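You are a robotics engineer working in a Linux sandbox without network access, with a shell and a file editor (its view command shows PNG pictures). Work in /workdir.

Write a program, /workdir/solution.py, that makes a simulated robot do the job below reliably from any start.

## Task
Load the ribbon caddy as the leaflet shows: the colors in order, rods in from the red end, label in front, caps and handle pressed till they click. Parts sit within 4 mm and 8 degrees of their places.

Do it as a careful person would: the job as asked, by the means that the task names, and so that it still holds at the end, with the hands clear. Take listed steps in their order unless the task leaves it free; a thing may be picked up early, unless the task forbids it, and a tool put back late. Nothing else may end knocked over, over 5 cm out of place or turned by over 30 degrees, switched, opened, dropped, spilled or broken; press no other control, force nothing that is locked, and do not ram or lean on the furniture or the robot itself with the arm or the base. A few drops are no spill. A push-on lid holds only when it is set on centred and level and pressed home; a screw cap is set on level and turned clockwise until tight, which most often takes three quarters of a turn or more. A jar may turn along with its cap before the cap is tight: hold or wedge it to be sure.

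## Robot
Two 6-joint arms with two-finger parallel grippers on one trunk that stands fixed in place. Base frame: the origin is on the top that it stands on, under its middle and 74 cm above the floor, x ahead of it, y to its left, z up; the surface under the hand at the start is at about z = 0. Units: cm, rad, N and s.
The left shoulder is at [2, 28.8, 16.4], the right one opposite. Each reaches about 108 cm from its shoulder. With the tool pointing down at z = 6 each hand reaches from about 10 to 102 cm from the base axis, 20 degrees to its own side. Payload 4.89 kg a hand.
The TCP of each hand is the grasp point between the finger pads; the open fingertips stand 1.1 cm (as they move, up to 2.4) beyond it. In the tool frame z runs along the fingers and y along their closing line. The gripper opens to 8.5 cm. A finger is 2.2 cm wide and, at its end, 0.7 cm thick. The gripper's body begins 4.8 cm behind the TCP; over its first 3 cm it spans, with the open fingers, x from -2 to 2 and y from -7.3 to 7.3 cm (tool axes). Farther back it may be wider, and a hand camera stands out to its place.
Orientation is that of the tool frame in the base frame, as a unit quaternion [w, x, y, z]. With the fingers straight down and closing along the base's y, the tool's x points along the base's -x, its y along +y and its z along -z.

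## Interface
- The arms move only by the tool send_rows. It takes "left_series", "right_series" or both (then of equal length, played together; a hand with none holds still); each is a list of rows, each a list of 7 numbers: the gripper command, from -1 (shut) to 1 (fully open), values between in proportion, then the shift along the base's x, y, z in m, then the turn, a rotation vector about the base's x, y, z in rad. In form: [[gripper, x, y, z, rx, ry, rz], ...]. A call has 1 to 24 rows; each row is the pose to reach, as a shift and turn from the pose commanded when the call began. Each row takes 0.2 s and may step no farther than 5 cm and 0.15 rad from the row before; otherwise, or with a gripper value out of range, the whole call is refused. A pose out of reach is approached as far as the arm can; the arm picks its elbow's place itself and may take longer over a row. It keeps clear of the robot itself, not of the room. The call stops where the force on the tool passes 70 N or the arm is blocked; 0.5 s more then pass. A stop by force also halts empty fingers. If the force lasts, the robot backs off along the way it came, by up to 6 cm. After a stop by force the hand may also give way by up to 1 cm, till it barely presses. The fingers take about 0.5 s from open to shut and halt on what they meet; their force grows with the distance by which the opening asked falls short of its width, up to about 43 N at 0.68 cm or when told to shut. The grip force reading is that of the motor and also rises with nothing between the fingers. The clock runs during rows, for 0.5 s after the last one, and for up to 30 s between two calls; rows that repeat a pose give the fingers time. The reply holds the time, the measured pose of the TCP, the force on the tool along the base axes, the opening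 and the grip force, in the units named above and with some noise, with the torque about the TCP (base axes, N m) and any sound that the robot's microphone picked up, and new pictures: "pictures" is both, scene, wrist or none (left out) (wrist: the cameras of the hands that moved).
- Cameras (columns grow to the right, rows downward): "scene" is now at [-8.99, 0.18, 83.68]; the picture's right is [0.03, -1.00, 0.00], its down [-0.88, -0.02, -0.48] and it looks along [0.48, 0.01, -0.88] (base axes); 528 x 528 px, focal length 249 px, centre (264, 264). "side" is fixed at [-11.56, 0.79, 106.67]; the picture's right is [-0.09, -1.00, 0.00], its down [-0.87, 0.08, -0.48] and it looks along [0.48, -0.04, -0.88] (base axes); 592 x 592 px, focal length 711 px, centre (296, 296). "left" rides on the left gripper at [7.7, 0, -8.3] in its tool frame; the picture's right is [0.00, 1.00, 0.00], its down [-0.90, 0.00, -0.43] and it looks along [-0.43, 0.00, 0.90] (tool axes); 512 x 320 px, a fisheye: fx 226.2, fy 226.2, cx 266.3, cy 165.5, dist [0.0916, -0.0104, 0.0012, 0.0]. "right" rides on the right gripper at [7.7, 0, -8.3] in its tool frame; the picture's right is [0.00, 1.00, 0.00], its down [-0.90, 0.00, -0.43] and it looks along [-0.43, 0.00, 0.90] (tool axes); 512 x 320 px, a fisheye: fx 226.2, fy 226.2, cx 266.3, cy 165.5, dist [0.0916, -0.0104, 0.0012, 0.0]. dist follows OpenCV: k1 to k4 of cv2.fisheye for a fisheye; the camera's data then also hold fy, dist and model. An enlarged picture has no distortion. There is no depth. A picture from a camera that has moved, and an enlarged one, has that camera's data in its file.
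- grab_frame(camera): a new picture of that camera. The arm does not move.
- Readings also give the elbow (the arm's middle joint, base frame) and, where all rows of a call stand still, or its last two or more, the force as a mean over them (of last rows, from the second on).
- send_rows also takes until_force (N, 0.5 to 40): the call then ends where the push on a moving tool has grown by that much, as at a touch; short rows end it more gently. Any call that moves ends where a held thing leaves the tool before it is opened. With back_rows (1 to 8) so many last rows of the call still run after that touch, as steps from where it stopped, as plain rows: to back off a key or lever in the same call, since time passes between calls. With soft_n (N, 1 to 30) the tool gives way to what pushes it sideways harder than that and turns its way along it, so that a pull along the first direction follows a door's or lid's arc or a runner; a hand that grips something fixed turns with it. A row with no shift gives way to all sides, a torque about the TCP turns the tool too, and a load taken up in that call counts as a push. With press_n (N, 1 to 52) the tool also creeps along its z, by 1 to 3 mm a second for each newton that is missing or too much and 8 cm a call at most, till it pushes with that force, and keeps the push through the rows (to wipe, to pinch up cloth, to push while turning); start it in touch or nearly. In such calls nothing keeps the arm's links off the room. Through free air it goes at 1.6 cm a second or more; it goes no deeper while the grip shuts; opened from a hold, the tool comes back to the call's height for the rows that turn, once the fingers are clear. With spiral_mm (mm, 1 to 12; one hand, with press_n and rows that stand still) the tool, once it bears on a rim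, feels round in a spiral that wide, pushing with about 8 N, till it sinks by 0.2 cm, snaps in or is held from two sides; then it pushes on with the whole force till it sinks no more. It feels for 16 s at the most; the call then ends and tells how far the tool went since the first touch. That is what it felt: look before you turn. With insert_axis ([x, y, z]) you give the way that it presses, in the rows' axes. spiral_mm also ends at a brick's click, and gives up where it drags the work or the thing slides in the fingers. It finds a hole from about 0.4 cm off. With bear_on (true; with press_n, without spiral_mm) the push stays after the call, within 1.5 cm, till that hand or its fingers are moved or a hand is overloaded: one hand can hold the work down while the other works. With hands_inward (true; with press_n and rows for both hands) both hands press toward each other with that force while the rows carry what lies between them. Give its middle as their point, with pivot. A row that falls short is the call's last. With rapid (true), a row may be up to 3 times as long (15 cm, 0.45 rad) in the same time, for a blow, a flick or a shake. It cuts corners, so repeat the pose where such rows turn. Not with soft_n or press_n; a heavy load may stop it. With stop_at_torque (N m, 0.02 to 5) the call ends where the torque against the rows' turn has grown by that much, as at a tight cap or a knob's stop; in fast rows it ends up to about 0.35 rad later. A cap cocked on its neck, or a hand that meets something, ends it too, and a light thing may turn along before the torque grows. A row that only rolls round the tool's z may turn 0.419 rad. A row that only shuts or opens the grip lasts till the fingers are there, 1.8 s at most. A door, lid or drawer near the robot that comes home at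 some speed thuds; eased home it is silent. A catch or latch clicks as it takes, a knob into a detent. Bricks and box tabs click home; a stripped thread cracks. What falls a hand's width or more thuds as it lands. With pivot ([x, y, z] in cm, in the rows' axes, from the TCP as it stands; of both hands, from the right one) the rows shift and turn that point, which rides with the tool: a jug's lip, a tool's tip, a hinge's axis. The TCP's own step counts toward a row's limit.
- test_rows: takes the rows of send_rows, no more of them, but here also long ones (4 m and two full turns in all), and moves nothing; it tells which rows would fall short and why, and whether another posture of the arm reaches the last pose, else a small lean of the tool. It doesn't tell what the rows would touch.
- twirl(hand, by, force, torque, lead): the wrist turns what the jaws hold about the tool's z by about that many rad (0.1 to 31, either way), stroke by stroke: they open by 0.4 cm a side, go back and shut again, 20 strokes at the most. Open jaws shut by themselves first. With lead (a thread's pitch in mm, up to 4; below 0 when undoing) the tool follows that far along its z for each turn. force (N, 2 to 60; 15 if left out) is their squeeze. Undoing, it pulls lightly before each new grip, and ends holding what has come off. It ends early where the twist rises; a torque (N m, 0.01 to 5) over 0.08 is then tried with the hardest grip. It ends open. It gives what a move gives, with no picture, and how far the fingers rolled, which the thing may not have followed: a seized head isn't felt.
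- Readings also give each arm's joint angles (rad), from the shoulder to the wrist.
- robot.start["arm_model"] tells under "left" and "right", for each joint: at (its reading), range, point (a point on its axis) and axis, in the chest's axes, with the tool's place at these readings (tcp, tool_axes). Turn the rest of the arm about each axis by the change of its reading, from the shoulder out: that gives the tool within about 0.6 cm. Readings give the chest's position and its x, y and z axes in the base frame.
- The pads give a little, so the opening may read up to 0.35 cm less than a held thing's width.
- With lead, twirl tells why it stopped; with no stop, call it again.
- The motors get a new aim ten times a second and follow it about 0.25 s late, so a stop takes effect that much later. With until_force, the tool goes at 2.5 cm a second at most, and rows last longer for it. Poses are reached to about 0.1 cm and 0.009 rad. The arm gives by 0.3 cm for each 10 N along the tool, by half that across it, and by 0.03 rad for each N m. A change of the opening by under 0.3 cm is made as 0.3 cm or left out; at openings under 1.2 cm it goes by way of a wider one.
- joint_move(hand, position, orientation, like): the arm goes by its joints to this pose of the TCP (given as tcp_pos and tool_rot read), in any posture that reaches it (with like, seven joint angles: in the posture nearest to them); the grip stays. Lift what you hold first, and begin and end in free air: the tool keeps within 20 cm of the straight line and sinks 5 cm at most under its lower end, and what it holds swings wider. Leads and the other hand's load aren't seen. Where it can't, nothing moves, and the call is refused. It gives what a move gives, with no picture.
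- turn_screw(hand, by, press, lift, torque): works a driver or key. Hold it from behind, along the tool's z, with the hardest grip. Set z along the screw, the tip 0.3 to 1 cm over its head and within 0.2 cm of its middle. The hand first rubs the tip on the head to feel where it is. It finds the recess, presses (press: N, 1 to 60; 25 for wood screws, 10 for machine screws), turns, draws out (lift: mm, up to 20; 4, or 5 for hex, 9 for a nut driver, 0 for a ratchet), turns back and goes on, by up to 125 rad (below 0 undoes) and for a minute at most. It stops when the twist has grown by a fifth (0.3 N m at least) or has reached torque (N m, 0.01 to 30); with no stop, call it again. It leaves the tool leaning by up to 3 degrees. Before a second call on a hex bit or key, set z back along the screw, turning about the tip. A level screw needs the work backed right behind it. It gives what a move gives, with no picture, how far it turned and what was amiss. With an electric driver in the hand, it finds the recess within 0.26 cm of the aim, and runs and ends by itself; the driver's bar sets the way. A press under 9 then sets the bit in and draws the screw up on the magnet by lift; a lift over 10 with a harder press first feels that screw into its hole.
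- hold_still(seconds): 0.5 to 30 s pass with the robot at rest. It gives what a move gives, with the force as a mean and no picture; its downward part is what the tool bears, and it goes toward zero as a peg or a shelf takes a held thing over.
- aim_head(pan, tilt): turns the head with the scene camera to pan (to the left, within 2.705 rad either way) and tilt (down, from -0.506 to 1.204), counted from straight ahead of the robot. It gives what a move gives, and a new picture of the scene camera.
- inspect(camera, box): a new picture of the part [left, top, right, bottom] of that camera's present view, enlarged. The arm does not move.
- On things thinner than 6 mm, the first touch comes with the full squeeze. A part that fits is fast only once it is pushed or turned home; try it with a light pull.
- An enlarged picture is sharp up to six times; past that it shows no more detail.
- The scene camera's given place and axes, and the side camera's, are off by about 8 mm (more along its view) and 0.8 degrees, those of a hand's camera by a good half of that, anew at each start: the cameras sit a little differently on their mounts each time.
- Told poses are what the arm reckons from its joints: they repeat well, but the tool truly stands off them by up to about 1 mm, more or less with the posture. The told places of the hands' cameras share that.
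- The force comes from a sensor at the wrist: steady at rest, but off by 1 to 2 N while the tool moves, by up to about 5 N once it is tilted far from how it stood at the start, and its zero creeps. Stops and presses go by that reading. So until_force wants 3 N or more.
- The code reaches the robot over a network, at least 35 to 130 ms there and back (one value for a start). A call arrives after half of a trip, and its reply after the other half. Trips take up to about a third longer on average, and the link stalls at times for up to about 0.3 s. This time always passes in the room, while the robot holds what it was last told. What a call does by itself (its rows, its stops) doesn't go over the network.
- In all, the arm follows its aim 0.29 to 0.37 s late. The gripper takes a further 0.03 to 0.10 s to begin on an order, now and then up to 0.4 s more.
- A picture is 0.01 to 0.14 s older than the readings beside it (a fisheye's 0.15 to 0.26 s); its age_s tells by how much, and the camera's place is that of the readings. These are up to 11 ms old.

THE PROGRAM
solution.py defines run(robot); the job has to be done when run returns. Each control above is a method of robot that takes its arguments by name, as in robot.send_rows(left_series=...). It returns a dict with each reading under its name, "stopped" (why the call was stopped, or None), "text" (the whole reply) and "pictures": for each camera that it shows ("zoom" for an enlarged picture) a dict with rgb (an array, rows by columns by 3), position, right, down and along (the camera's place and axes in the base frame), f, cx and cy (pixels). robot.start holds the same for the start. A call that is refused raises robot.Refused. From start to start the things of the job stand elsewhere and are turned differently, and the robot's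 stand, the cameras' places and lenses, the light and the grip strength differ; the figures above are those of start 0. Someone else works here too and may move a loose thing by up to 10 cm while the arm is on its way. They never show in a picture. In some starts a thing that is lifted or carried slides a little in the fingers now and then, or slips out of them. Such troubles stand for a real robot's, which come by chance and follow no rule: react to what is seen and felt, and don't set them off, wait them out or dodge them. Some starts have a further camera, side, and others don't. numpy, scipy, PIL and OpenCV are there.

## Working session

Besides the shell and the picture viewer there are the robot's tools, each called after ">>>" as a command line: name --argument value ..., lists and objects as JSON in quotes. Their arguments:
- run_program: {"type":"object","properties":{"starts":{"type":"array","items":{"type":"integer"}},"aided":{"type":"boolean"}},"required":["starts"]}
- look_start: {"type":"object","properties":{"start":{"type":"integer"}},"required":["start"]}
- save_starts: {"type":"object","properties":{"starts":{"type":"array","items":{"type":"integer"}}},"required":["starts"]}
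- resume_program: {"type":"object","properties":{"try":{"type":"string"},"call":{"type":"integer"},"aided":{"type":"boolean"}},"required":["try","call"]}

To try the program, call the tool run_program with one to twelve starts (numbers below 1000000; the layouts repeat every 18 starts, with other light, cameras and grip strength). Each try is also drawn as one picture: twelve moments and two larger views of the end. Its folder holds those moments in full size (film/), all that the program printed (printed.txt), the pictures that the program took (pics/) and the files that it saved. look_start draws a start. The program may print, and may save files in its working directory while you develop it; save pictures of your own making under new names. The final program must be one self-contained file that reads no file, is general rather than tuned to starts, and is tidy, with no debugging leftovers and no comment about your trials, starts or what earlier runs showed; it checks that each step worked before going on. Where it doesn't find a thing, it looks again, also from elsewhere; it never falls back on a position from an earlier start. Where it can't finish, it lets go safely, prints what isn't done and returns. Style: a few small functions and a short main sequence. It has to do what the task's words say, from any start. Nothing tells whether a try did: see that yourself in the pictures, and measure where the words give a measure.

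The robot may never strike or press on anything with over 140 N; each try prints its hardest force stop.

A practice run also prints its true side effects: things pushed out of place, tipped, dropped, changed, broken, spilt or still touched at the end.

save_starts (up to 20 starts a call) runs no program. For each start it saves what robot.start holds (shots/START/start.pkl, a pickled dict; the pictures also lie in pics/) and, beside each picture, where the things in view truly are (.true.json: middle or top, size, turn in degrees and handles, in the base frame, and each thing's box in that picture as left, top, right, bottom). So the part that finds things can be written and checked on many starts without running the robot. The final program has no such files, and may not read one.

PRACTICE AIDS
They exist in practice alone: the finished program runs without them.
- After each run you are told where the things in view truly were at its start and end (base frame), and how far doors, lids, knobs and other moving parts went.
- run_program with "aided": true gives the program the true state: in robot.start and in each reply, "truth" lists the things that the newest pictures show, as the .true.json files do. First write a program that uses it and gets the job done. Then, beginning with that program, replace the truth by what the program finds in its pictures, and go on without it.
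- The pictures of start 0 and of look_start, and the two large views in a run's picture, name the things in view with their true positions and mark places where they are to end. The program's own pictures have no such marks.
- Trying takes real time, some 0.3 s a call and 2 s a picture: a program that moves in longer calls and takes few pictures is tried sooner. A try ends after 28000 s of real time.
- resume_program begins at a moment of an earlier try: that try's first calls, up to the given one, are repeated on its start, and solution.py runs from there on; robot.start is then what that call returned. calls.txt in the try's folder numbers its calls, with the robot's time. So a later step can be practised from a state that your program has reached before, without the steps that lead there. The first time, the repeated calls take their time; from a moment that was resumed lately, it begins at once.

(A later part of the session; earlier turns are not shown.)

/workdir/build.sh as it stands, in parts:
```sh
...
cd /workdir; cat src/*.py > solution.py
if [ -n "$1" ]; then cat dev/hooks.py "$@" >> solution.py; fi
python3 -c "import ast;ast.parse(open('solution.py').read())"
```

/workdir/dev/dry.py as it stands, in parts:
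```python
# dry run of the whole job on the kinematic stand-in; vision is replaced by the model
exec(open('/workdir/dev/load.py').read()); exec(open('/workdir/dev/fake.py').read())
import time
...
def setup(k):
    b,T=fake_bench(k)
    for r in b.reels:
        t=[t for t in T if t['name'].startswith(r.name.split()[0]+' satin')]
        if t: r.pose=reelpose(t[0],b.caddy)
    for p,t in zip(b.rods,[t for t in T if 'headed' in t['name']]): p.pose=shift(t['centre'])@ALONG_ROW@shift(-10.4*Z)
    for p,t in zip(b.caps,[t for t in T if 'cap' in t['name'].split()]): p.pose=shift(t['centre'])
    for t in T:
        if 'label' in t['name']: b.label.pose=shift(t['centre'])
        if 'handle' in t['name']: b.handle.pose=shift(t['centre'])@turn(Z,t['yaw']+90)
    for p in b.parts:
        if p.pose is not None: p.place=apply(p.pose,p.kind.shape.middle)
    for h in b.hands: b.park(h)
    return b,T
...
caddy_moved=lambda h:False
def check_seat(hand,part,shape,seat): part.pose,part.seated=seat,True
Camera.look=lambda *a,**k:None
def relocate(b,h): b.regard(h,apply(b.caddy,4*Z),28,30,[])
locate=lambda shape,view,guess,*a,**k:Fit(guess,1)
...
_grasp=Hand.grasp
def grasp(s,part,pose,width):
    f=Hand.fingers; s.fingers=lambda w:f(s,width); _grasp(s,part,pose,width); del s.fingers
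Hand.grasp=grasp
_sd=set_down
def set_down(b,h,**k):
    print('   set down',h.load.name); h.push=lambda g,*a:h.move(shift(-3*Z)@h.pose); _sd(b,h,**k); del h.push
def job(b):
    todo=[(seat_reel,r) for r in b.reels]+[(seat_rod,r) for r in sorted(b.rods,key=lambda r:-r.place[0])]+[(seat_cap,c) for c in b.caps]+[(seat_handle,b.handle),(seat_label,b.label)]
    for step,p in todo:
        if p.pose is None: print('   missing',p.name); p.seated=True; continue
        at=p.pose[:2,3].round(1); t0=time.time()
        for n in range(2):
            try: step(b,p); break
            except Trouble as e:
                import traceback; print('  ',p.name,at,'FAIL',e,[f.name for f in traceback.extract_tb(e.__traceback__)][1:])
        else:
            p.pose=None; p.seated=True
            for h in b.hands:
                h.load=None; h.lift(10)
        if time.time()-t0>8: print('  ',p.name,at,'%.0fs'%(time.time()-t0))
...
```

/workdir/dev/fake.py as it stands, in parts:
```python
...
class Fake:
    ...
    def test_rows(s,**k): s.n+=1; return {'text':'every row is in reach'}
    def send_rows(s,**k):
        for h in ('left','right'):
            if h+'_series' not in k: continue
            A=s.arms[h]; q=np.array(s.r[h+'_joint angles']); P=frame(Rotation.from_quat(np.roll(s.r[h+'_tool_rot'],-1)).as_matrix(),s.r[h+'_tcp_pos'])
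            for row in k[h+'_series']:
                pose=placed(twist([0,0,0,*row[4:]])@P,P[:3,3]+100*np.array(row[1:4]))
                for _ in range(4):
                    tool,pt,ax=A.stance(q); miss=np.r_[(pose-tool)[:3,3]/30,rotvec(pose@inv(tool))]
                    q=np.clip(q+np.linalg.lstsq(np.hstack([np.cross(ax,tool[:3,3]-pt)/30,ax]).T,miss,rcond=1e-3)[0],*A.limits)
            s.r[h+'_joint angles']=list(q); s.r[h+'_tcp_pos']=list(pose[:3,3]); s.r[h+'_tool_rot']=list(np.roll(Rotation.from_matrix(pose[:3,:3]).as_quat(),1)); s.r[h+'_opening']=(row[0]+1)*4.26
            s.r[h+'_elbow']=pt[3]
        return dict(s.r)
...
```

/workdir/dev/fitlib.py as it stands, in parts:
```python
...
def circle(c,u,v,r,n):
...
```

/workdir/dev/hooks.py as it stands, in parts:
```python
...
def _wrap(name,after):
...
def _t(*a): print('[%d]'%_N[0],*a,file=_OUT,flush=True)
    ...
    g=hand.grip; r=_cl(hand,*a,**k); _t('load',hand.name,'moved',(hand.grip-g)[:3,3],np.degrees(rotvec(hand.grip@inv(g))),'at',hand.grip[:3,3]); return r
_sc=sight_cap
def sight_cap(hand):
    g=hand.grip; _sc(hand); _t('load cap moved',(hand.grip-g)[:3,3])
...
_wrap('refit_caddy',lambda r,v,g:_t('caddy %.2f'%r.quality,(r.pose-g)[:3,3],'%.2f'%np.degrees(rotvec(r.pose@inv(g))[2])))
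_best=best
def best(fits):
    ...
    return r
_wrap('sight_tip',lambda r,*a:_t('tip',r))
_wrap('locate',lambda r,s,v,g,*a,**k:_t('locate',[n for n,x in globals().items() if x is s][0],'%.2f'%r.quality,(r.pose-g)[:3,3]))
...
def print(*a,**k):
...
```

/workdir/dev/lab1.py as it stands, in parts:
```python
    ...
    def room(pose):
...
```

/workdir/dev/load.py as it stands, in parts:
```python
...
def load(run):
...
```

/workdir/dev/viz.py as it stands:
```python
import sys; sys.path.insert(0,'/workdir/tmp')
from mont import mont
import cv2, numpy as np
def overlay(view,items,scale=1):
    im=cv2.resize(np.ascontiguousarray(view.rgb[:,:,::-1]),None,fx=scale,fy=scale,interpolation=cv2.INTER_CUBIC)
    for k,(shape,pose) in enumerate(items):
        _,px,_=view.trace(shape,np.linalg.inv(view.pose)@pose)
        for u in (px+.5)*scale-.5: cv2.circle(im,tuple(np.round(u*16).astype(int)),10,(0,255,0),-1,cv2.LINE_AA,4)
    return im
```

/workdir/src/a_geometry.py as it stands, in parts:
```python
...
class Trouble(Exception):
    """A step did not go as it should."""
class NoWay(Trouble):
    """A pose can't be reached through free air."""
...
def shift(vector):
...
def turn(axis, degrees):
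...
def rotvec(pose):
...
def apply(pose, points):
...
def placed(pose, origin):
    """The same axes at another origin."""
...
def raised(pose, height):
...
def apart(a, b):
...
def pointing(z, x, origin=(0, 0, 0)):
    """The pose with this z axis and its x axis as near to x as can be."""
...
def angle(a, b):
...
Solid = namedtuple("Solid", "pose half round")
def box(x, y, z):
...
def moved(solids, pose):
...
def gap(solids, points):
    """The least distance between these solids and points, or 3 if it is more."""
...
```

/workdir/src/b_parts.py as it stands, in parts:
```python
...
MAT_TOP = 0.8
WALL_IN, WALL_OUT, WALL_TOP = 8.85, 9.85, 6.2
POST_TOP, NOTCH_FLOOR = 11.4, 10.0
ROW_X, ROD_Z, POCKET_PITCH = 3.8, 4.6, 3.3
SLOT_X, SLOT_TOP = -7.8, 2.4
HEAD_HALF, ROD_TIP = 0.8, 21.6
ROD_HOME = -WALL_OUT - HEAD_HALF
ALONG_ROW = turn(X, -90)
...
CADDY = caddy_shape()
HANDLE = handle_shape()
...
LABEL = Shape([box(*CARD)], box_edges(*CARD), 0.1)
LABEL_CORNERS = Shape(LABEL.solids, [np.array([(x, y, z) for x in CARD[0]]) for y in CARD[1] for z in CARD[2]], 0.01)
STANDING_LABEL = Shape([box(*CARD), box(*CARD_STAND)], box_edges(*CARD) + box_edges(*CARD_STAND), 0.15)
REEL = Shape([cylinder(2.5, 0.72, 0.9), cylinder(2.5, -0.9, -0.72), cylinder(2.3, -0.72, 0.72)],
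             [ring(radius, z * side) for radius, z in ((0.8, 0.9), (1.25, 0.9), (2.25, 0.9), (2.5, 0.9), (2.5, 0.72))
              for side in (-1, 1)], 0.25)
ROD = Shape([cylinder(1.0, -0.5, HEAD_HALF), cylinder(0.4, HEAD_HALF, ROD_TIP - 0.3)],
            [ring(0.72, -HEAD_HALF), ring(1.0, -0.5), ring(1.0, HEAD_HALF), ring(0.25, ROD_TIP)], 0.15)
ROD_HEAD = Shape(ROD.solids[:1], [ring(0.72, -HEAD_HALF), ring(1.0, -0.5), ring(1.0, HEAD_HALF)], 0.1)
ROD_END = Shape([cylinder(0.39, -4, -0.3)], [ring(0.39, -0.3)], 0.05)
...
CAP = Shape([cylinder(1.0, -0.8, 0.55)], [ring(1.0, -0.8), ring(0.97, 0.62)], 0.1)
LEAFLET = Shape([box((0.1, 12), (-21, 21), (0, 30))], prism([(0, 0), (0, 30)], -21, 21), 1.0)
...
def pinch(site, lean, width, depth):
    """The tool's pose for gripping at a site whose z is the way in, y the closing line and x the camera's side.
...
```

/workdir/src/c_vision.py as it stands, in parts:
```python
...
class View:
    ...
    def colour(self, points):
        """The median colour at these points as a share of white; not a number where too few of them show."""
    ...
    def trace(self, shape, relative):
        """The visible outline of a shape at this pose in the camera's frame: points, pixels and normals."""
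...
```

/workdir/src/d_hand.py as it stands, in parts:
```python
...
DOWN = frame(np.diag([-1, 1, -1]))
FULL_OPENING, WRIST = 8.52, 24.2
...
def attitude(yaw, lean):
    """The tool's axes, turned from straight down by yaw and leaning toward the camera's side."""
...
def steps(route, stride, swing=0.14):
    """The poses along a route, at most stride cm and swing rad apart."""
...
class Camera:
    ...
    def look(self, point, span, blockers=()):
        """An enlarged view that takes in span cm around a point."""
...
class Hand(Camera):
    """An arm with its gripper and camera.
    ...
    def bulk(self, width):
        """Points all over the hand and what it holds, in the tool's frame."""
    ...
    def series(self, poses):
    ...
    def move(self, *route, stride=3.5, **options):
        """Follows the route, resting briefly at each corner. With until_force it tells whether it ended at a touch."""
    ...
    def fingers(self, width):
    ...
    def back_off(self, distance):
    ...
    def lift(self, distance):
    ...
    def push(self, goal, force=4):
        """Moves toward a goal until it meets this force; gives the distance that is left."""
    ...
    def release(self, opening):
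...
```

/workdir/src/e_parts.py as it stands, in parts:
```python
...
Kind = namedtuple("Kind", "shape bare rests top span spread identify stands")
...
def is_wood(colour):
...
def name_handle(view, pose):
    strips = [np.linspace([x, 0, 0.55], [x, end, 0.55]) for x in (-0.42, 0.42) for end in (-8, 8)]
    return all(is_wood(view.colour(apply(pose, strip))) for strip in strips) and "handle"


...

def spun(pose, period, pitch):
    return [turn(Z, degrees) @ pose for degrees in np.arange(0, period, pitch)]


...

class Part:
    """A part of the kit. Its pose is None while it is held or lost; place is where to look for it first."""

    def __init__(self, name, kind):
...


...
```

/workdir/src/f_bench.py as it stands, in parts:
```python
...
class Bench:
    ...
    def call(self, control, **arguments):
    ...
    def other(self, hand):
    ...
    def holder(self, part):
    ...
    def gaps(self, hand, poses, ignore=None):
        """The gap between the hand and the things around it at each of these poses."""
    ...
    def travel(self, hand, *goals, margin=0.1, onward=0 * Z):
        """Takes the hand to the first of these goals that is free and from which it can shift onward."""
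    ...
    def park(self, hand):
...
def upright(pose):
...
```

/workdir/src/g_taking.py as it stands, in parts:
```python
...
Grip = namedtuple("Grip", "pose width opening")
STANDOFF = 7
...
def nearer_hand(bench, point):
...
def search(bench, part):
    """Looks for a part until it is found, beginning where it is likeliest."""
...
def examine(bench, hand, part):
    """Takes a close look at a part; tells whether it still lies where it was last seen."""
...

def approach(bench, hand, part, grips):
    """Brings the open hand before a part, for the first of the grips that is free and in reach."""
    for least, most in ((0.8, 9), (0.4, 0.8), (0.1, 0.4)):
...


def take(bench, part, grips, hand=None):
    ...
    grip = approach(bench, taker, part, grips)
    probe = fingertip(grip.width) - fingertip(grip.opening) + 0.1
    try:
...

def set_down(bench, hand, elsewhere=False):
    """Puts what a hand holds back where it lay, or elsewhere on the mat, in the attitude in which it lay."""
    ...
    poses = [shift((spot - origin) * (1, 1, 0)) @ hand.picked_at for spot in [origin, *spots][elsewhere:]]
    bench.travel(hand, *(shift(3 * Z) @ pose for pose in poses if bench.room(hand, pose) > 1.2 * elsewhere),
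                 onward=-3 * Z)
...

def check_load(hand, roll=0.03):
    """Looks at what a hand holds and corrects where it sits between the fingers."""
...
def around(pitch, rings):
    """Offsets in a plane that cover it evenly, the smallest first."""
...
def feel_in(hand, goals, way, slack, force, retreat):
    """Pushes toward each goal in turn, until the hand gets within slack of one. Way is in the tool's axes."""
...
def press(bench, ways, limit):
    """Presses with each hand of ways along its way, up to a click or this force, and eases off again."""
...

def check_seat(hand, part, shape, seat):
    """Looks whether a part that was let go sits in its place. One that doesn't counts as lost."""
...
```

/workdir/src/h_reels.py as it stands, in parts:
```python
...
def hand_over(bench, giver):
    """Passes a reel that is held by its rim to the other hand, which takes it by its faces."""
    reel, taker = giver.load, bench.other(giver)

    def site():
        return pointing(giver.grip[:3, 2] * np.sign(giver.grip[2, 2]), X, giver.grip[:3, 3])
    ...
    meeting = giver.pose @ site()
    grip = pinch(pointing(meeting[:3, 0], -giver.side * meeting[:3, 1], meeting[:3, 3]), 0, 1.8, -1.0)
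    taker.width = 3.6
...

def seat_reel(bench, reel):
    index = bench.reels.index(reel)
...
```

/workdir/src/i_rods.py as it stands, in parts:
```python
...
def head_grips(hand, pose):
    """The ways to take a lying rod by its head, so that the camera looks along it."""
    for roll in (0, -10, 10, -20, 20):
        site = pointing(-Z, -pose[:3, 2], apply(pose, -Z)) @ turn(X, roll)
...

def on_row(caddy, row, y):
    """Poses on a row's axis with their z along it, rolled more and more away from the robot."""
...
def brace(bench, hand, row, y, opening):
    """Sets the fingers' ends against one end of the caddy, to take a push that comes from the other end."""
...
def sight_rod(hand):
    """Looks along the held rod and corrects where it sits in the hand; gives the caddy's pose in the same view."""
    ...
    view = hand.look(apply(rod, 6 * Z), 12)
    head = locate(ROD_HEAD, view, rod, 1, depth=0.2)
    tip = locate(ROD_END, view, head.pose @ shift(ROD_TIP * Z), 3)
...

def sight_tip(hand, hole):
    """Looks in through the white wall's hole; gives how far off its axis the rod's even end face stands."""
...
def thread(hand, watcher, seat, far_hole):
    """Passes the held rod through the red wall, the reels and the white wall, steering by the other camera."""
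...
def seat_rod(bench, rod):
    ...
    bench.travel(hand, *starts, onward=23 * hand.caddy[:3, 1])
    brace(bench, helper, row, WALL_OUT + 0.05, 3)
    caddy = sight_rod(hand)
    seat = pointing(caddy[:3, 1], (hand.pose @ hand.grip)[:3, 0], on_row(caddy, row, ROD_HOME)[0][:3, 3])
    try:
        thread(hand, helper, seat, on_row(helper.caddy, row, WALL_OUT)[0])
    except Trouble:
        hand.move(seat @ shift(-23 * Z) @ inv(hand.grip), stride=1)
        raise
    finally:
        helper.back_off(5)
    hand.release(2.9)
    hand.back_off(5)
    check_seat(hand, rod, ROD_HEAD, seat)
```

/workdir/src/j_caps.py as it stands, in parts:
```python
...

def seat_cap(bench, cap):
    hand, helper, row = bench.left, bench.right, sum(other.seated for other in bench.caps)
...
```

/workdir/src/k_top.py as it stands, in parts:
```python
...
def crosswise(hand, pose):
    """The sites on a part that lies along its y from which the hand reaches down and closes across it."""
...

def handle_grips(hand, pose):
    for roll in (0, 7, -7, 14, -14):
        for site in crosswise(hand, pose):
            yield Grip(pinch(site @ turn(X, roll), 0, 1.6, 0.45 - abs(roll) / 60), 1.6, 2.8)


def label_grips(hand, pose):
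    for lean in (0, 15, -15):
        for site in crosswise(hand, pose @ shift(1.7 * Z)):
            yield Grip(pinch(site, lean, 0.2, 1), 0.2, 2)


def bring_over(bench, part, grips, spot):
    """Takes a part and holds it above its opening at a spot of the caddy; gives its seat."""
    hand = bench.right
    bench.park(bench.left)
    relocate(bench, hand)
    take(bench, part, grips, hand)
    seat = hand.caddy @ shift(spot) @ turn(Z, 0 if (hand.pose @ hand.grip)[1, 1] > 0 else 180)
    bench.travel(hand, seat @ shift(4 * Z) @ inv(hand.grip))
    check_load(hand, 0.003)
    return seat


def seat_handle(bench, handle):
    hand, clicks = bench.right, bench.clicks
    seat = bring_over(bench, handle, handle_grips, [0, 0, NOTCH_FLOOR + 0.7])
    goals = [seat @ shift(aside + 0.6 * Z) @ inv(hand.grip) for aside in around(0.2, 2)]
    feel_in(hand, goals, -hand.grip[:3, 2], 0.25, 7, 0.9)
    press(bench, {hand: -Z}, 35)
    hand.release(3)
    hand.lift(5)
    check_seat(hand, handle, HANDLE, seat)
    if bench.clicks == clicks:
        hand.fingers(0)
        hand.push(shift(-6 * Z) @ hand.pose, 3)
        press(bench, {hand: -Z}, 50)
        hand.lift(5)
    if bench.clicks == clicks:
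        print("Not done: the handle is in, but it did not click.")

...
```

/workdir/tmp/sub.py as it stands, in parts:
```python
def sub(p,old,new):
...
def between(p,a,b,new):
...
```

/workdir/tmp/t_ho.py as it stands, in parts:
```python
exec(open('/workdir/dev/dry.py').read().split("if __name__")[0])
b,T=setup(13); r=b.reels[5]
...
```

```bash
cd /workdir && python3 - <<'E'
exec(open('tmp/sub.py').read())
between('src/e_parts.py','def spun','class Part','''def spun(poses, period, pitch):
    return [turn(Z, degrees) @ pose for pose in poses for degrees in np.arange(0, period, pitch)]


def lying(*poses):
    """These poses, given for the bare table, there and on the mat."""
    return [shift(height * Z) @ pose for pose in poses for height in (MAT_TOP, 0)]


ROD_ON_STANDS = shift(2.4 * Z) @ ALONG_ROW @ shift(-10 * Z)
REELS = Kind(REEL, REEL, lying(shift(0.9 * Z)) + spun([shift(1.5 * Z) @ turn(X, 14)], 360, 45), 2.5, 14,
             [0.5, 0.5, 0.4, 0.15, 0.15, 0.001], name_reel, [])
CAPS = Kind(CAP, CAP, lying(shift(0.8 * Z)), 2.2, 10, [0.5, 0.5, 0.05, 0.01, 0.01, 0.001], name_cap, [])
RODS = Kind(ROD, ROD, spun([ROD_ON_STANDS, shift(-0.9 * Z) @ turn(X, -1.6) @ ROD_ON_STANDS], 360, 3), 2.4, 30,
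            [0.5, 0.1, 0.5, 0.01, 0.03, 0.001], name_rod, [box((-0.9, 0.9), (-0.3, 1.6), (4, 17))])
HANDLES = Kind(HANDLE, HANDLE, spun(lying(shift(0.7 * Z), shift(0.8 * Z) @ turn(Y, 90)), 180, 3), 2.2, 28,
               [0.3, 0.5, 0.3, 0.02, 0.001, 0.02], name_handle, [])
LABELS = Kind(STANDING_LABEL, LABEL_CORNERS, spun([shift(2.8 * Z)], 180, 6), 3.5, 14,
              [0.5, 0.5, 0.1, 0.01, 0.02, 0.05], name_label, [])


''')
sub('src/e_parts.py','''    strips = [np.linspace([x, 0, 0.55], [x, end, 0.55]) for x in (-0.42, 0.42) for end in (-8, 8)]
    return all(is_wood(view.colour(apply(pose, strip))) for strip in strips) and "handle"
''','''    top = pointing(pose[:3, 1], np.cross(Z, pose[:3, 1]), pose[:3, 3] + 0.55 * Z)
    strips = [np.linspace([x, 0, 0], [x, 0, end]) for x in (-0.42, 0.42) for end in (-8, 8)]
    return all(is_wood(view.colour(apply(top, strip))) for strip in strips) and "handle"
''')
between('src/g_taking.py','def check_seat',None,'''def check_seat(hand, part, shape, seat, confirm=None):
    """Looks whether a part that was let go sits in its place. One that doesn't counts as lost."""
    for _ in range(3):
        view = hand.look(seat[:3, 3], part.kind.span, moved(CADDY.solids, hand.caddy))
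        for nudge in around(0.2, 2):
            pose, quality = fit(shape, [view], shift(nudge) @ seat, [0.15, 0.15, 0.15, 0.04, 0.04, 0.001], (4, 3, 2))
            if apart(pose, seat) < 0.8 and (confirm(view, pose) if confirm else quality > 0.45):
                part.pose, part.seated = seat, True
                return
        hand.back_off(3)
    part.pose, part.place = None, seat[:3, 3]
    raise Trouble(f"the {part.name} is not seen in its place")


''')
between('src/g_taking.py','def approach','    probe = fingertip','''def approach(bench, hands, part, grips):
    """Brings one of these hands before a part, open, for the first of the grips that is free and in reach."""
    for hand, (least, most) in itertools.product(hands, ((0.8, 9), (0.4, 0.8), (0.1, 0.4))):
        for grip in grips(hand, part.pose):
            before, hand.width = grip.pose @ shift(-STANDOFF * Z), grip.opening
            if least < min(bench.gaps(hand, steps([before, grip.pose], 2), part)) <= most:
                route = bench.route(hand, before, grip.pose, raised(grip.pose, 12), placed(grip.pose, hand.hub))
                if route:
                    hand.move(*route)
                    return hand, grip
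    part.pose = None
    raise NoWay(f"there is no free way to grip the {part.name}")


def take(bench, part, grips, hand=None):
    """Finds a part, grips it in one of the given ways and lifts it; gives the hand that holds it."""
    if bench.holder(part):
        return bench.holder(part)
    for _ in range(3):
        if part.pose is None:
            search(bench, part)
        nearer = nearer_hand(bench, part.pose[:3, 3])
        taker, _ = approach(bench, [hand] if hand else [nearer, bench.other(nearer)], part, grips)
        if examine(bench, taker, part):
            break
    else:
        raise Trouble(f"the {part.name} is not clear from close by")
    _, grip = approach(bench, [taker], part, grips)
''')
between('src/g_taking.py','    bench.travel(hand, *(shift(3 * Z) @ pose for pose in poses','def check_load','''    starts = (shift(3 * Z) @ pose for pose in poses if bench.room(hand, pose) > 1.2 * elsewhere)
    hand.push(shift(-4 * Z) @ bench.travel(hand, *starts, onward=-3 * Z))
    hand.release(min(hand.held_width + 1.2, FULL_OPENING))
    hand.lift(6)


@contextlib.contextmanager
def or_put_back(bench, hand):
    """Where the enclosed steps go wrong, sets down what the hand holds, so that it is gripped anew."""
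    try:
        yield
    except Trouble:
        if hand.fingers(0) > hand.held_width / 2:
            set_down(bench, hand)
        raise


def pass_on(bench, giver, grip):
    """Lets the other hand take a held part with this grip; gives that hand."""
    taker = bench.other(giver)
    taker.width = grip.opening
    bench.travel(taker, grip.pose @ shift(-5 * Z), onward=5 * grip.pose[:3, 2])
    try:
        if taker.push(grip.pose, 6) > 0.4:
            raise Trouble(f"the {taker.name} hand met something on its way to the {giver.load.name}")
        taker.grasp(giver.load, giver.pose @ giver.grip, grip.width)
    except Trouble:
        taker.back_off(5)
        raise
    giver.load = None
    giver.fingers(giver.held_width + 1.8)
    giver.back_off(7)
    return taker


''')
sub('src/h_reels.py','''    reel, taker = giver.load, bench.other(giver)

''','')
between('src/h_reels.py','    grip = pinch(pointing(meeting','def seat_reel','''    faces = pointing(meeting[:3, 0], -giver.side * meeting[:3, 1], meeting[:3, 3])
    return pass_on(bench, giver, Grip(pinch(faces, 0, 1.8, -1.0), 1.8, 3.6))


''')
between('src/i_rods.py','    for roll in (0, -10','def on_row','''    for roll in (0, -10, 10, -20, 20, -26, 26):
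        site = pointing(-Z, -pose[:3, 2], apply(pose, -1.05 * Z)) @ turn(X, roll)
        yield Grip(pinch(site, 25 - abs(roll) / 7, 2, 1.25 - abs(roll) / 60), 2, 2.9)


''')
between('src/i_rods.py','    head = locate(ROD_HEAD','def sight_tip','''    caddy = fit(CADDY, [view], hand.caddy, [0.2, 0.001, 0.2, 0.0001, 0.0001, 0.0001]).pose
    head = locate(ROD_HEAD, view, rod, 1, depth=0.2)
    view.blockers = []
    tip = locate(ROD_END, view, head.pose @ shift(ROD_TIP * Z), 3)
    if min(head.quality, tip.quality) < 0.4:
        raise Trouble("the rod is not clear in the hand")
    seen = pointing((tip.pose - head.pose)[:3, 3], -hand.pose[:3, 1], head.pose[:3, 3])
    hand.grip = inv(hand.pose) @ seen
    return caddy


''')
between('src/i_rods.py','    brace(bench, helper, row, WALL_OUT + 0.05, 3)','    hand.release(2.9)','''    brace(bench, helper, row, WALL_OUT + 0.05, 3)
    with or_put_back(bench, hand):
        caddy = sight_rod(hand)
        seat = pointing(caddy[:3, 1], (hand.pose @ hand.grip)[:3, 0], on_row(caddy, row, ROD_HOME)[0][:3, 3])
        try:
            thread(hand, helper, seat, on_row(helper.caddy, row, WALL_OUT)[0])
        except Trouble:
            hand.move(seat @ shift(-23 * Z) @ inv(hand.grip), stride=1)
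            raise
        finally:
            helper.back_off(5)
''')
between('src/j_caps.py','    try:\n        sight_cap','def seat_cap','''    with or_put_back(bench, hand):
        try:
            sight_cap(hand)
            goals = [stub @ shift(aside) @ inv(hand.grip) for aside in around(0.2, 2)]
            feel_in(hand, goals[:13], -hand.grip[:3, 2], 0.2, 4, 0.6)
        except Trouble:
            hand.move(stub @ shift(2.5 * Z) @ inv(hand.grip))
            raise
    return stub


''')
between('src/k_top.py','def handle_grips',None,'''def handle_grips(hand, pose):
    for roll in (0, 7, -7, 14, -14):
        for site in crosswise(hand, pose):
            yield Grip(pinch(site @ turn(X, roll), 0, 1.6, 0.5 - abs(roll) / 50), 1.6, 2.8)


def label_grips(hand, pose):
    for lean in (0, 15, -15):
        for site in crosswise(hand, pose @ shift(1.7 * Z)):
            yield Grip(pinch(site, lean, 0.2, 1), 0.2, 2)


def turn_over(bench, giver):
    """Passes a handle that is held on its side to the other hand, which is then ready to lay it down upright."""
    rolled = turn(X, -45 * giver.side) @ DOWN @ shift(-giver.grip[:3, 3])
    bench.travel(giver, *(bench.caddy @ shift([x, 0, z]) @ rolled for x in (0, 4) for z in (17, 21)), margin=2)
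    site = placed(turn(X, 90 * giver.side) @ giver.pose, apply(giver.pose, giver.grip[:3, 3] + 4.6 * X))
    taker = pass_on(bench, giver, Grip(pinch(site, 0, 1.6, 0.45), 1.6, 3.2))
    taker.picked_at = shift((MAT_TOP + 0.7) * Z) @ attitude(-90 * taker.side, 0) @ shift(-taker.grip[:3, 3])
    return taker


def take_handle(bench, handle):
    """Takes the handle from straight above. Where it can't be had so, it first goes to a free spot."""
    for _ in range(3):
        hand = take(bench, handle, handle_grips)
        if hand.fingers(0) < 1.5:
            hand = turn_over(bench, hand)
        elif angle(hand.picked_at[:3, 2], -Z) < 3 and abs(hand.grip[0, 3]) < 1:
            hand.grip = pointing(-Z, Y, hand.grip[:3, 3])
            return hand
        set_down(bench, hand, elsewhere=True)
    raise Trouble("the handle does not lie right")


def bring_over(bench, hand, spot):
    """Brings the held part above its opening at a spot of the caddy; gives its seat."""
    bench.park(bench.other(hand))
    seat = hand.caddy @ shift(spot) @ turn(Z, 0 if (hand.pose @ hand.grip)[1, 1] > 0 else 180)
    bench.travel(hand, seat @ shift(4 * Z) @ inv(hand.grip))
    check_load(hand, 0.003)
    return seat


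def seat_handle(bench, handle):
    bench.park(bench.left)
    relocate(bench, bench.right)
    hand, clicks = take_handle(bench, handle), bench.clicks
    with or_put_back(bench, hand):
        seat = bring_over(bench, hand, [0, 0, NOTCH_FLOOR + 0.7])
        goals = [seat @ shift(aside + 0.6 * Z) @ inv(hand.grip) for aside in around(0.2, 2)]
        feel_in(hand, goals, -hand.grip[:3, 2], 0.25, 7, 0.9)
    press(bench, {hand: -Z}, 35)
    hand.release(3)
    hand.lift(5)
    check_seat(hand, handle, HANDLE, seat)
    if bench.clicks == clicks:
        hand.fingers(0)
        hand.push(shift(-12 * Z) @ hand.pose, 3)
        press(bench, {hand: -Z}, 50)
        hand.lift(5)
    if bench.clicks == clicks:
        print("Not done: the handle is in, but it did not click.")


def seat_label(bench, label):
    bench.park(bench.left)
    relocate(bench, bench.right)
    hand = take(bench, label, label_grips, bench.right)
    seat = bring_over(bench, hand, [SLOT_X, 0, 2.9])
    hand.move(*(seat @ shift(height * Z) @ inv(hand.grip) for height in (4, 1.5)))
    bench.call("send_rows", **hand.series([hand.pose] * 3), press_n=6, spiral_mm=4, insert_axis=[0, 0, -1])
    if (inv(seat) @ hand.pose @ hand.grip)[2, 3] > 0.5:
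        hand.lift(3)
        raise Trouble("the label does not go in")
    hand.release(1.3)
    hand.lift(5)
    check_seat(hand, label, LABEL, seat, shows_card)


''')
between('dev/hooks.py','_best=best',"_wrap('sight_tip'","""_fit=fit
def fit(*a,**k):
    r=_fit(*a,**k)
    if _inspect.stack()[1].function=='check_seat': _t('seat %.2f %.2f'%(r.quality,apart(r.pose,a[2])))
    return r
""")
sub('dev/fake.py',"    def send_rows(s,**k):\n","    def send_rows(s,**k):\n        if 'spiral_mm' in k: k={h:[[r[0],0,0,-.015,0,0,0] for r in k[h]] for h in k if 'series' in h}\n")
sub('dev/dry.py',"def check_seat(hand,part,shape,seat):","def check_seat(hand,part,shape,seat,*a):")
sub('dev/dry.py',"f=Hand.fingers; s.fingers=lambda w:f(s,width); _grasp(s,part,pose,width); del s.fingers\nHand.grasp=grasp","s.tmp=1.4 if part.name=='handle' and abs((inv(s.pose)@pose)[1,0])<.7 else width; s.hold=True; _grasp(s,part,pose,width); s.hold=False\nHand.grasp=grasp\n_f=Hand.fingers\nHand.fingers=lambda s,w:_f(s,s.tmp if w==0 and (s.load or getattr(s,'hold',0)) else w)")
sub('dev/dry.py',"b.handle.pose=shift(t['centre'])@turn(Z,t['yaw']+90)","b.handle.pose=shift(t['centre'])@(turn(Z,t['yaw']+90) if t['tilt']<45 else turn(Z,-3)@turn(Y,90))")
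sub('dev/dry.py',"h.push=lambda g,*a:h.move(shift(-3*Z)@h.pose); _sd","h.push=lambda g,*a:h.move(shift(-3*Z)@h.pose); _sd")
sub('dev/dry.py',"def job(b):\n","def job(b):\n    if os.environ.get('LATE'):\n        for i,r in enumerate(b.reels): r.pose,r.seated=b.caddy@shift([ROW_X if i<5 else -ROW_X,(i%5-2)*3.3,ROD_Z])@ALONG_ROW,True\n")
sub('dev/dry.py',"        if p.pose is None: print","        if p.seated: continue\n        if p.pose is None: print")
E
sed -n '/^def hand_over/,/^def seat_reel/p' src/h_reels.py; LATE=1 timeout 550 python3 dev/dry.py 0 13 6 4 1 2>&1 | tail -30
```

```text
def hand_over(bench, giver):
    """Passes a reel that is held by its rim to the other hand, which takes it by its faces."""
    def site():
        return pointing(giver.grip[:3, 2] * np.sign(giver.grip[2, 2]), X, giver.grip[:3, 3])

    lean = math.degrees(rotvec(site())[1])
    meetings = [bench.caddy @ shift([x, y * giver.side, z + lean / 7]) @ attitude(-90 * giver.side, 45 - lean / 2)
                for y in (22, 17) for x in (2, 6) for z in (12, 15, 18)]
    poses = [meeting @ inv(site()) for meeting in meetings]
    try:
        bench.travel(giver, *poses, margin=2, onward=-7 * poses[0][:3, 2])
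    except NoWay:
        set_down(bench, giver, elsewhere=True)
        raise
    check_load(giver)
    meeting = giver.pose @ site()
    faces = pointing(meeting[:3, 0], -giver.side * meeting[:3, 1], meeting[:3, 3])
    return pass_on(bench, giver, Grip(pinch(faces, 0, 1.8, -1.0), 1.8, 3.6))


def seat_reel(bench, reel):
layout 0 [29.4  -2.65]
   set down handle
layout 13 [34.4  -7.65]
   handle [47.7 -8.2] FAIL there is no free way to grip the handle ['seat_handle', 'take_handle', 'take', 'approach']
   handle [47.7 -8.2] FAIL lost handle ['seat_handle', 'take_handle', 'take', 'search']
layout 6 [34.4  12.35]
   set down handle
layout 4 [29.4   2.35]
   set down handle
layout 1 [34.4   2.35]
   set down handle
```

```bash
cd /workdir && cat > tmp/t1.py <<'E'
__name__='x'
exec(open('/workdir/dev/dry.py').read())
b,T=setup(13); h=b.right; print([t for t in T if 'handle' in t['name']])
for i,r in enumerate(b.reels): r.pose,r.seated=b.caddy@shift([ROW_X if i<5 else -ROW_X,(i%5-2)*3.3,ROD_Z])@ALONG_ROW,True
h.width=2.8; h.fingers(2.8)
for roll in (0,7,-7,14,-14,21,-21):
    site=crosswise(h,b.handle.pose)[1]
    for up in (0,.4,.8):
        g=shift(up*Z)@pinch(site @ turn(X, roll), 0, 1.6, 0.5 - abs(roll) / 50); pts=apply(g,h.bulk(2.8))
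        print(roll,up,g[:3,2].round(2),'leaflet %.2f'%gap(moved(b.fixtures,b.caddy),pts),'all %.2f'%min(b.gaps(h,[g],b.handle)))
E
python3 tmp/t1.py; ls shots/13/pics; python3 - <<'E'
import cv2,glob
im=cv2.imread(glob.glob('/workdir/shots/13/pics/*right*.png')[0]); s=cv2.imread(glob.glob('/workdir/shots/13/pics/*scene*.png')[0])
print(im.shape); cv2.imwrite('/workdir/tmp/a.png',cv2.resize(s[200:340,210:380],None,fx=7,fy=7,interpolation=cv2.INTER_CUBIC))
E
```

```text
[{'name': 'caddy handle', 'centre': [47.7, -8.2, 0.8], 'size': [19.7, 1.6, 1.4], 'yaw': -93.0, 'tilt': 90, 'foot_top_z': [0.0, 1.6], 'box': [420, 78, 491, 102]}]
0 0 [ 0.  0. -1.] leaflet -0.76 all -0.76
0 0.4 [ 0.  0. -1.] leaflet -0.60 all -0.60
0 0.8 [ 0.  0. -1.] leaflet -0.40 all -0.40
7 0 [-0.12  0.01 -0.99] leaflet -1.78 all -1.78
7 0.4 [-0.12  0.01 -0.99] leaflet -1.58 all -1.58
7 0.8 [-0.12  0.01 -0.99] leaflet -1.38 all -1.38
-7 0 [ 0.12 -0.01 -0.99] leaflet -0.62 all -0.62
-7 0.4 [ 0.12 -0.01 -0.99] leaflet -0.42 all -0.42
-7 0.8 [ 0.12 -0.01 -0.99] leaflet -0.22 all -0.22
14 0 [-0.24  0.01 -0.97] leaflet -2.78 all -2.78
14 0.4 [-0.24  0.01 -0.97] leaflet -2.58 all -2.58
14 0.8 [-0.24  0.01 -0.97] leaflet -2.38 all -2.38
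-14 0 [ 0.24 -0.01 -0.97] leaflet -0.38 all -0.38
-14 0.4 [ 0.24 -0.01 -0.97] leaflet -0.18 all -0.18
-14 0.8 [ 0.24 -0.01 -0.97] leaflet 0.02 all 0.02
21 0 [-0.36  0.02 -0.93] leaflet -3.76 all -3.76
21 0.4 [-0.36  0.02 -0.93] leaflet -3.56 all -3.56
21 0.8 [-0.36  0.02 -0.93] leaflet -3.36 all -3.36
-21 0 [ 0.36 -0.02 -0.93] leaflet -0.10 all -0.44
-21 0.4 [ 0.36 -0.02 -0.93] leaflet 0.10 all -0.44
-21 0.8 [ 0.36 -0.02 -0.93] leaflet 0.30 all -0.39
000_left.json
000_left.png
000_left.true.json
000_right.json
000_right.png
000_right.true.json
000_scene.json
000_scene.png
000_scene.true.json
000_side.json
000_side.png
000_side.true.json
(320, 512, 3)
```

View /workdir/tmp/a.png

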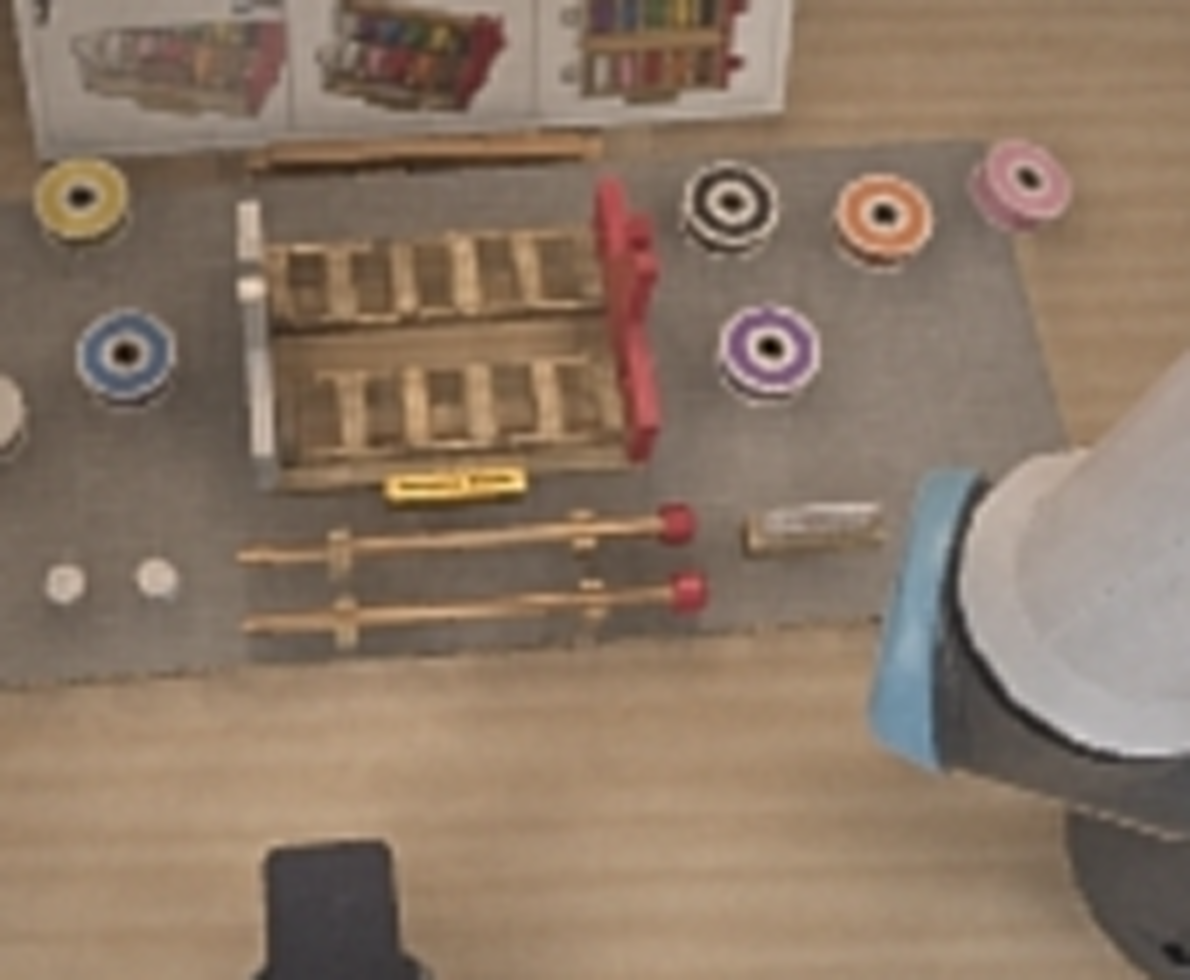

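```bash
cd /workdir && cat > tmp/t1.py <<'E'
exec(open('/workdir/dev/load.py').read())
ims=[]
for run in ('034_start8','034_start20','034_start10','034_start36','034_start19','034_start16'):
    L=load(run); S=L['states']['black reel']; c=S['caddy']; fx=Solid(*S['fixtures'][-1]); 
    guess=c@shift(14.7*X)@turn(Y,30)
    V=[d for d in L['views'] if d['cam']!='scene' and d['tag'] in('regard','examine','caddy_moved','check_seat') and d['call']<400]
    W=[]
    for d in V:
        v=d['view']; v.blockers=v.blockers+moved(CADDY.solids,c)
        if len(v.trace(LEAFLET,inv(v.pose)@guess)[0])>12: W.append(v)
    f=best(fit(LEAFLET,W,guess@shift([dx,dy,0]),[1,1,1,.001,.05,.01],(14,10,6,4,3,2)) for dx in (0,) for dy in (0,))
    r=inv(c)@f.pose; print(run,len(W),'%.2f'%f.quality,r[:3,3],np.degrees(rotvec(r)),'head est',fx[0][:3,3] if hasattr(fx[0],'shape') else fx, np.degrees(rotvec(fx[0])))
    if run=='034_start8':
        for v in W[::max(1,len(W)//6)][:6]:
            im=np.ascontiguousarray(v.rgb[:,:,::-1]).copy(); _,px,_=v.trace(LEAFLET,inv(v.pose)@f.pose)
            for p in px: cv2.circle(im,tuple(int(round(x)) for x in p),1,(0,255,0),-1)
            ims.append(im)
cv2.imwrite('tmp/a.png',np.vstack([np.hstack(ims[:3]),np.hstack(ims[3:6])]))
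E
sed -n '/^Solid/,/^def moved/p' src/a_geometry.py; python3 tmp/t1.py
```

```text
Solid = namedtuple("Solid", "pose half round")


def box(x, y, z):
    spans = np.array([x, y, z], float)
    return Solid(shift(spans.mean(1)), np.ptp(spans, axis=1) / 2, False)


def cylinder(radius, z0, z1):
    return Solid(shift([0, 0, (z0 + z1) / 2]), np.array([radius, radius, abs(z1 - z0) / 2]), True)


def moved(solids, pose):
034_start8 21 0.82 [14.635  0.029  0.524] [ 0.026 29.785  0.082] head est [27.285 -0.017 10.73 ] [-0.049 29.995 -0.079]
034_start20 20 0.68 [15.181  0.049  0.372] [-0.285 29.705 -1.803] head est [27.858 -0.382 10.681] [ 0.435 30.088 -1.797]
034_start10 20 0.90 [15.611 -0.053  0.518] [-0.041 29.946  0.074] head est [28.26   0.006 10.66 ] [ 0.021 30.1    0.211]
034_start36 22 0.78 [14.625 -0.027  0.531] [-0.064 30.105 -0.063] head est [27.337  0.01  10.556] [ 0.124 30.14   0.091]
034_start19 21 0.60 [15.566 -0.891  0.002] [-0.18  29.253 -0.39 ] head est [27.793 -1.465 10.584] [ 0.07  30.189 -0.148]
034_start16 20 0.64 [15.028  1.208 -0.356] [-0.194 29.299 -0.609] head est [27.414  1.489 10.665] [-0.043 30.072 -0.435]
```

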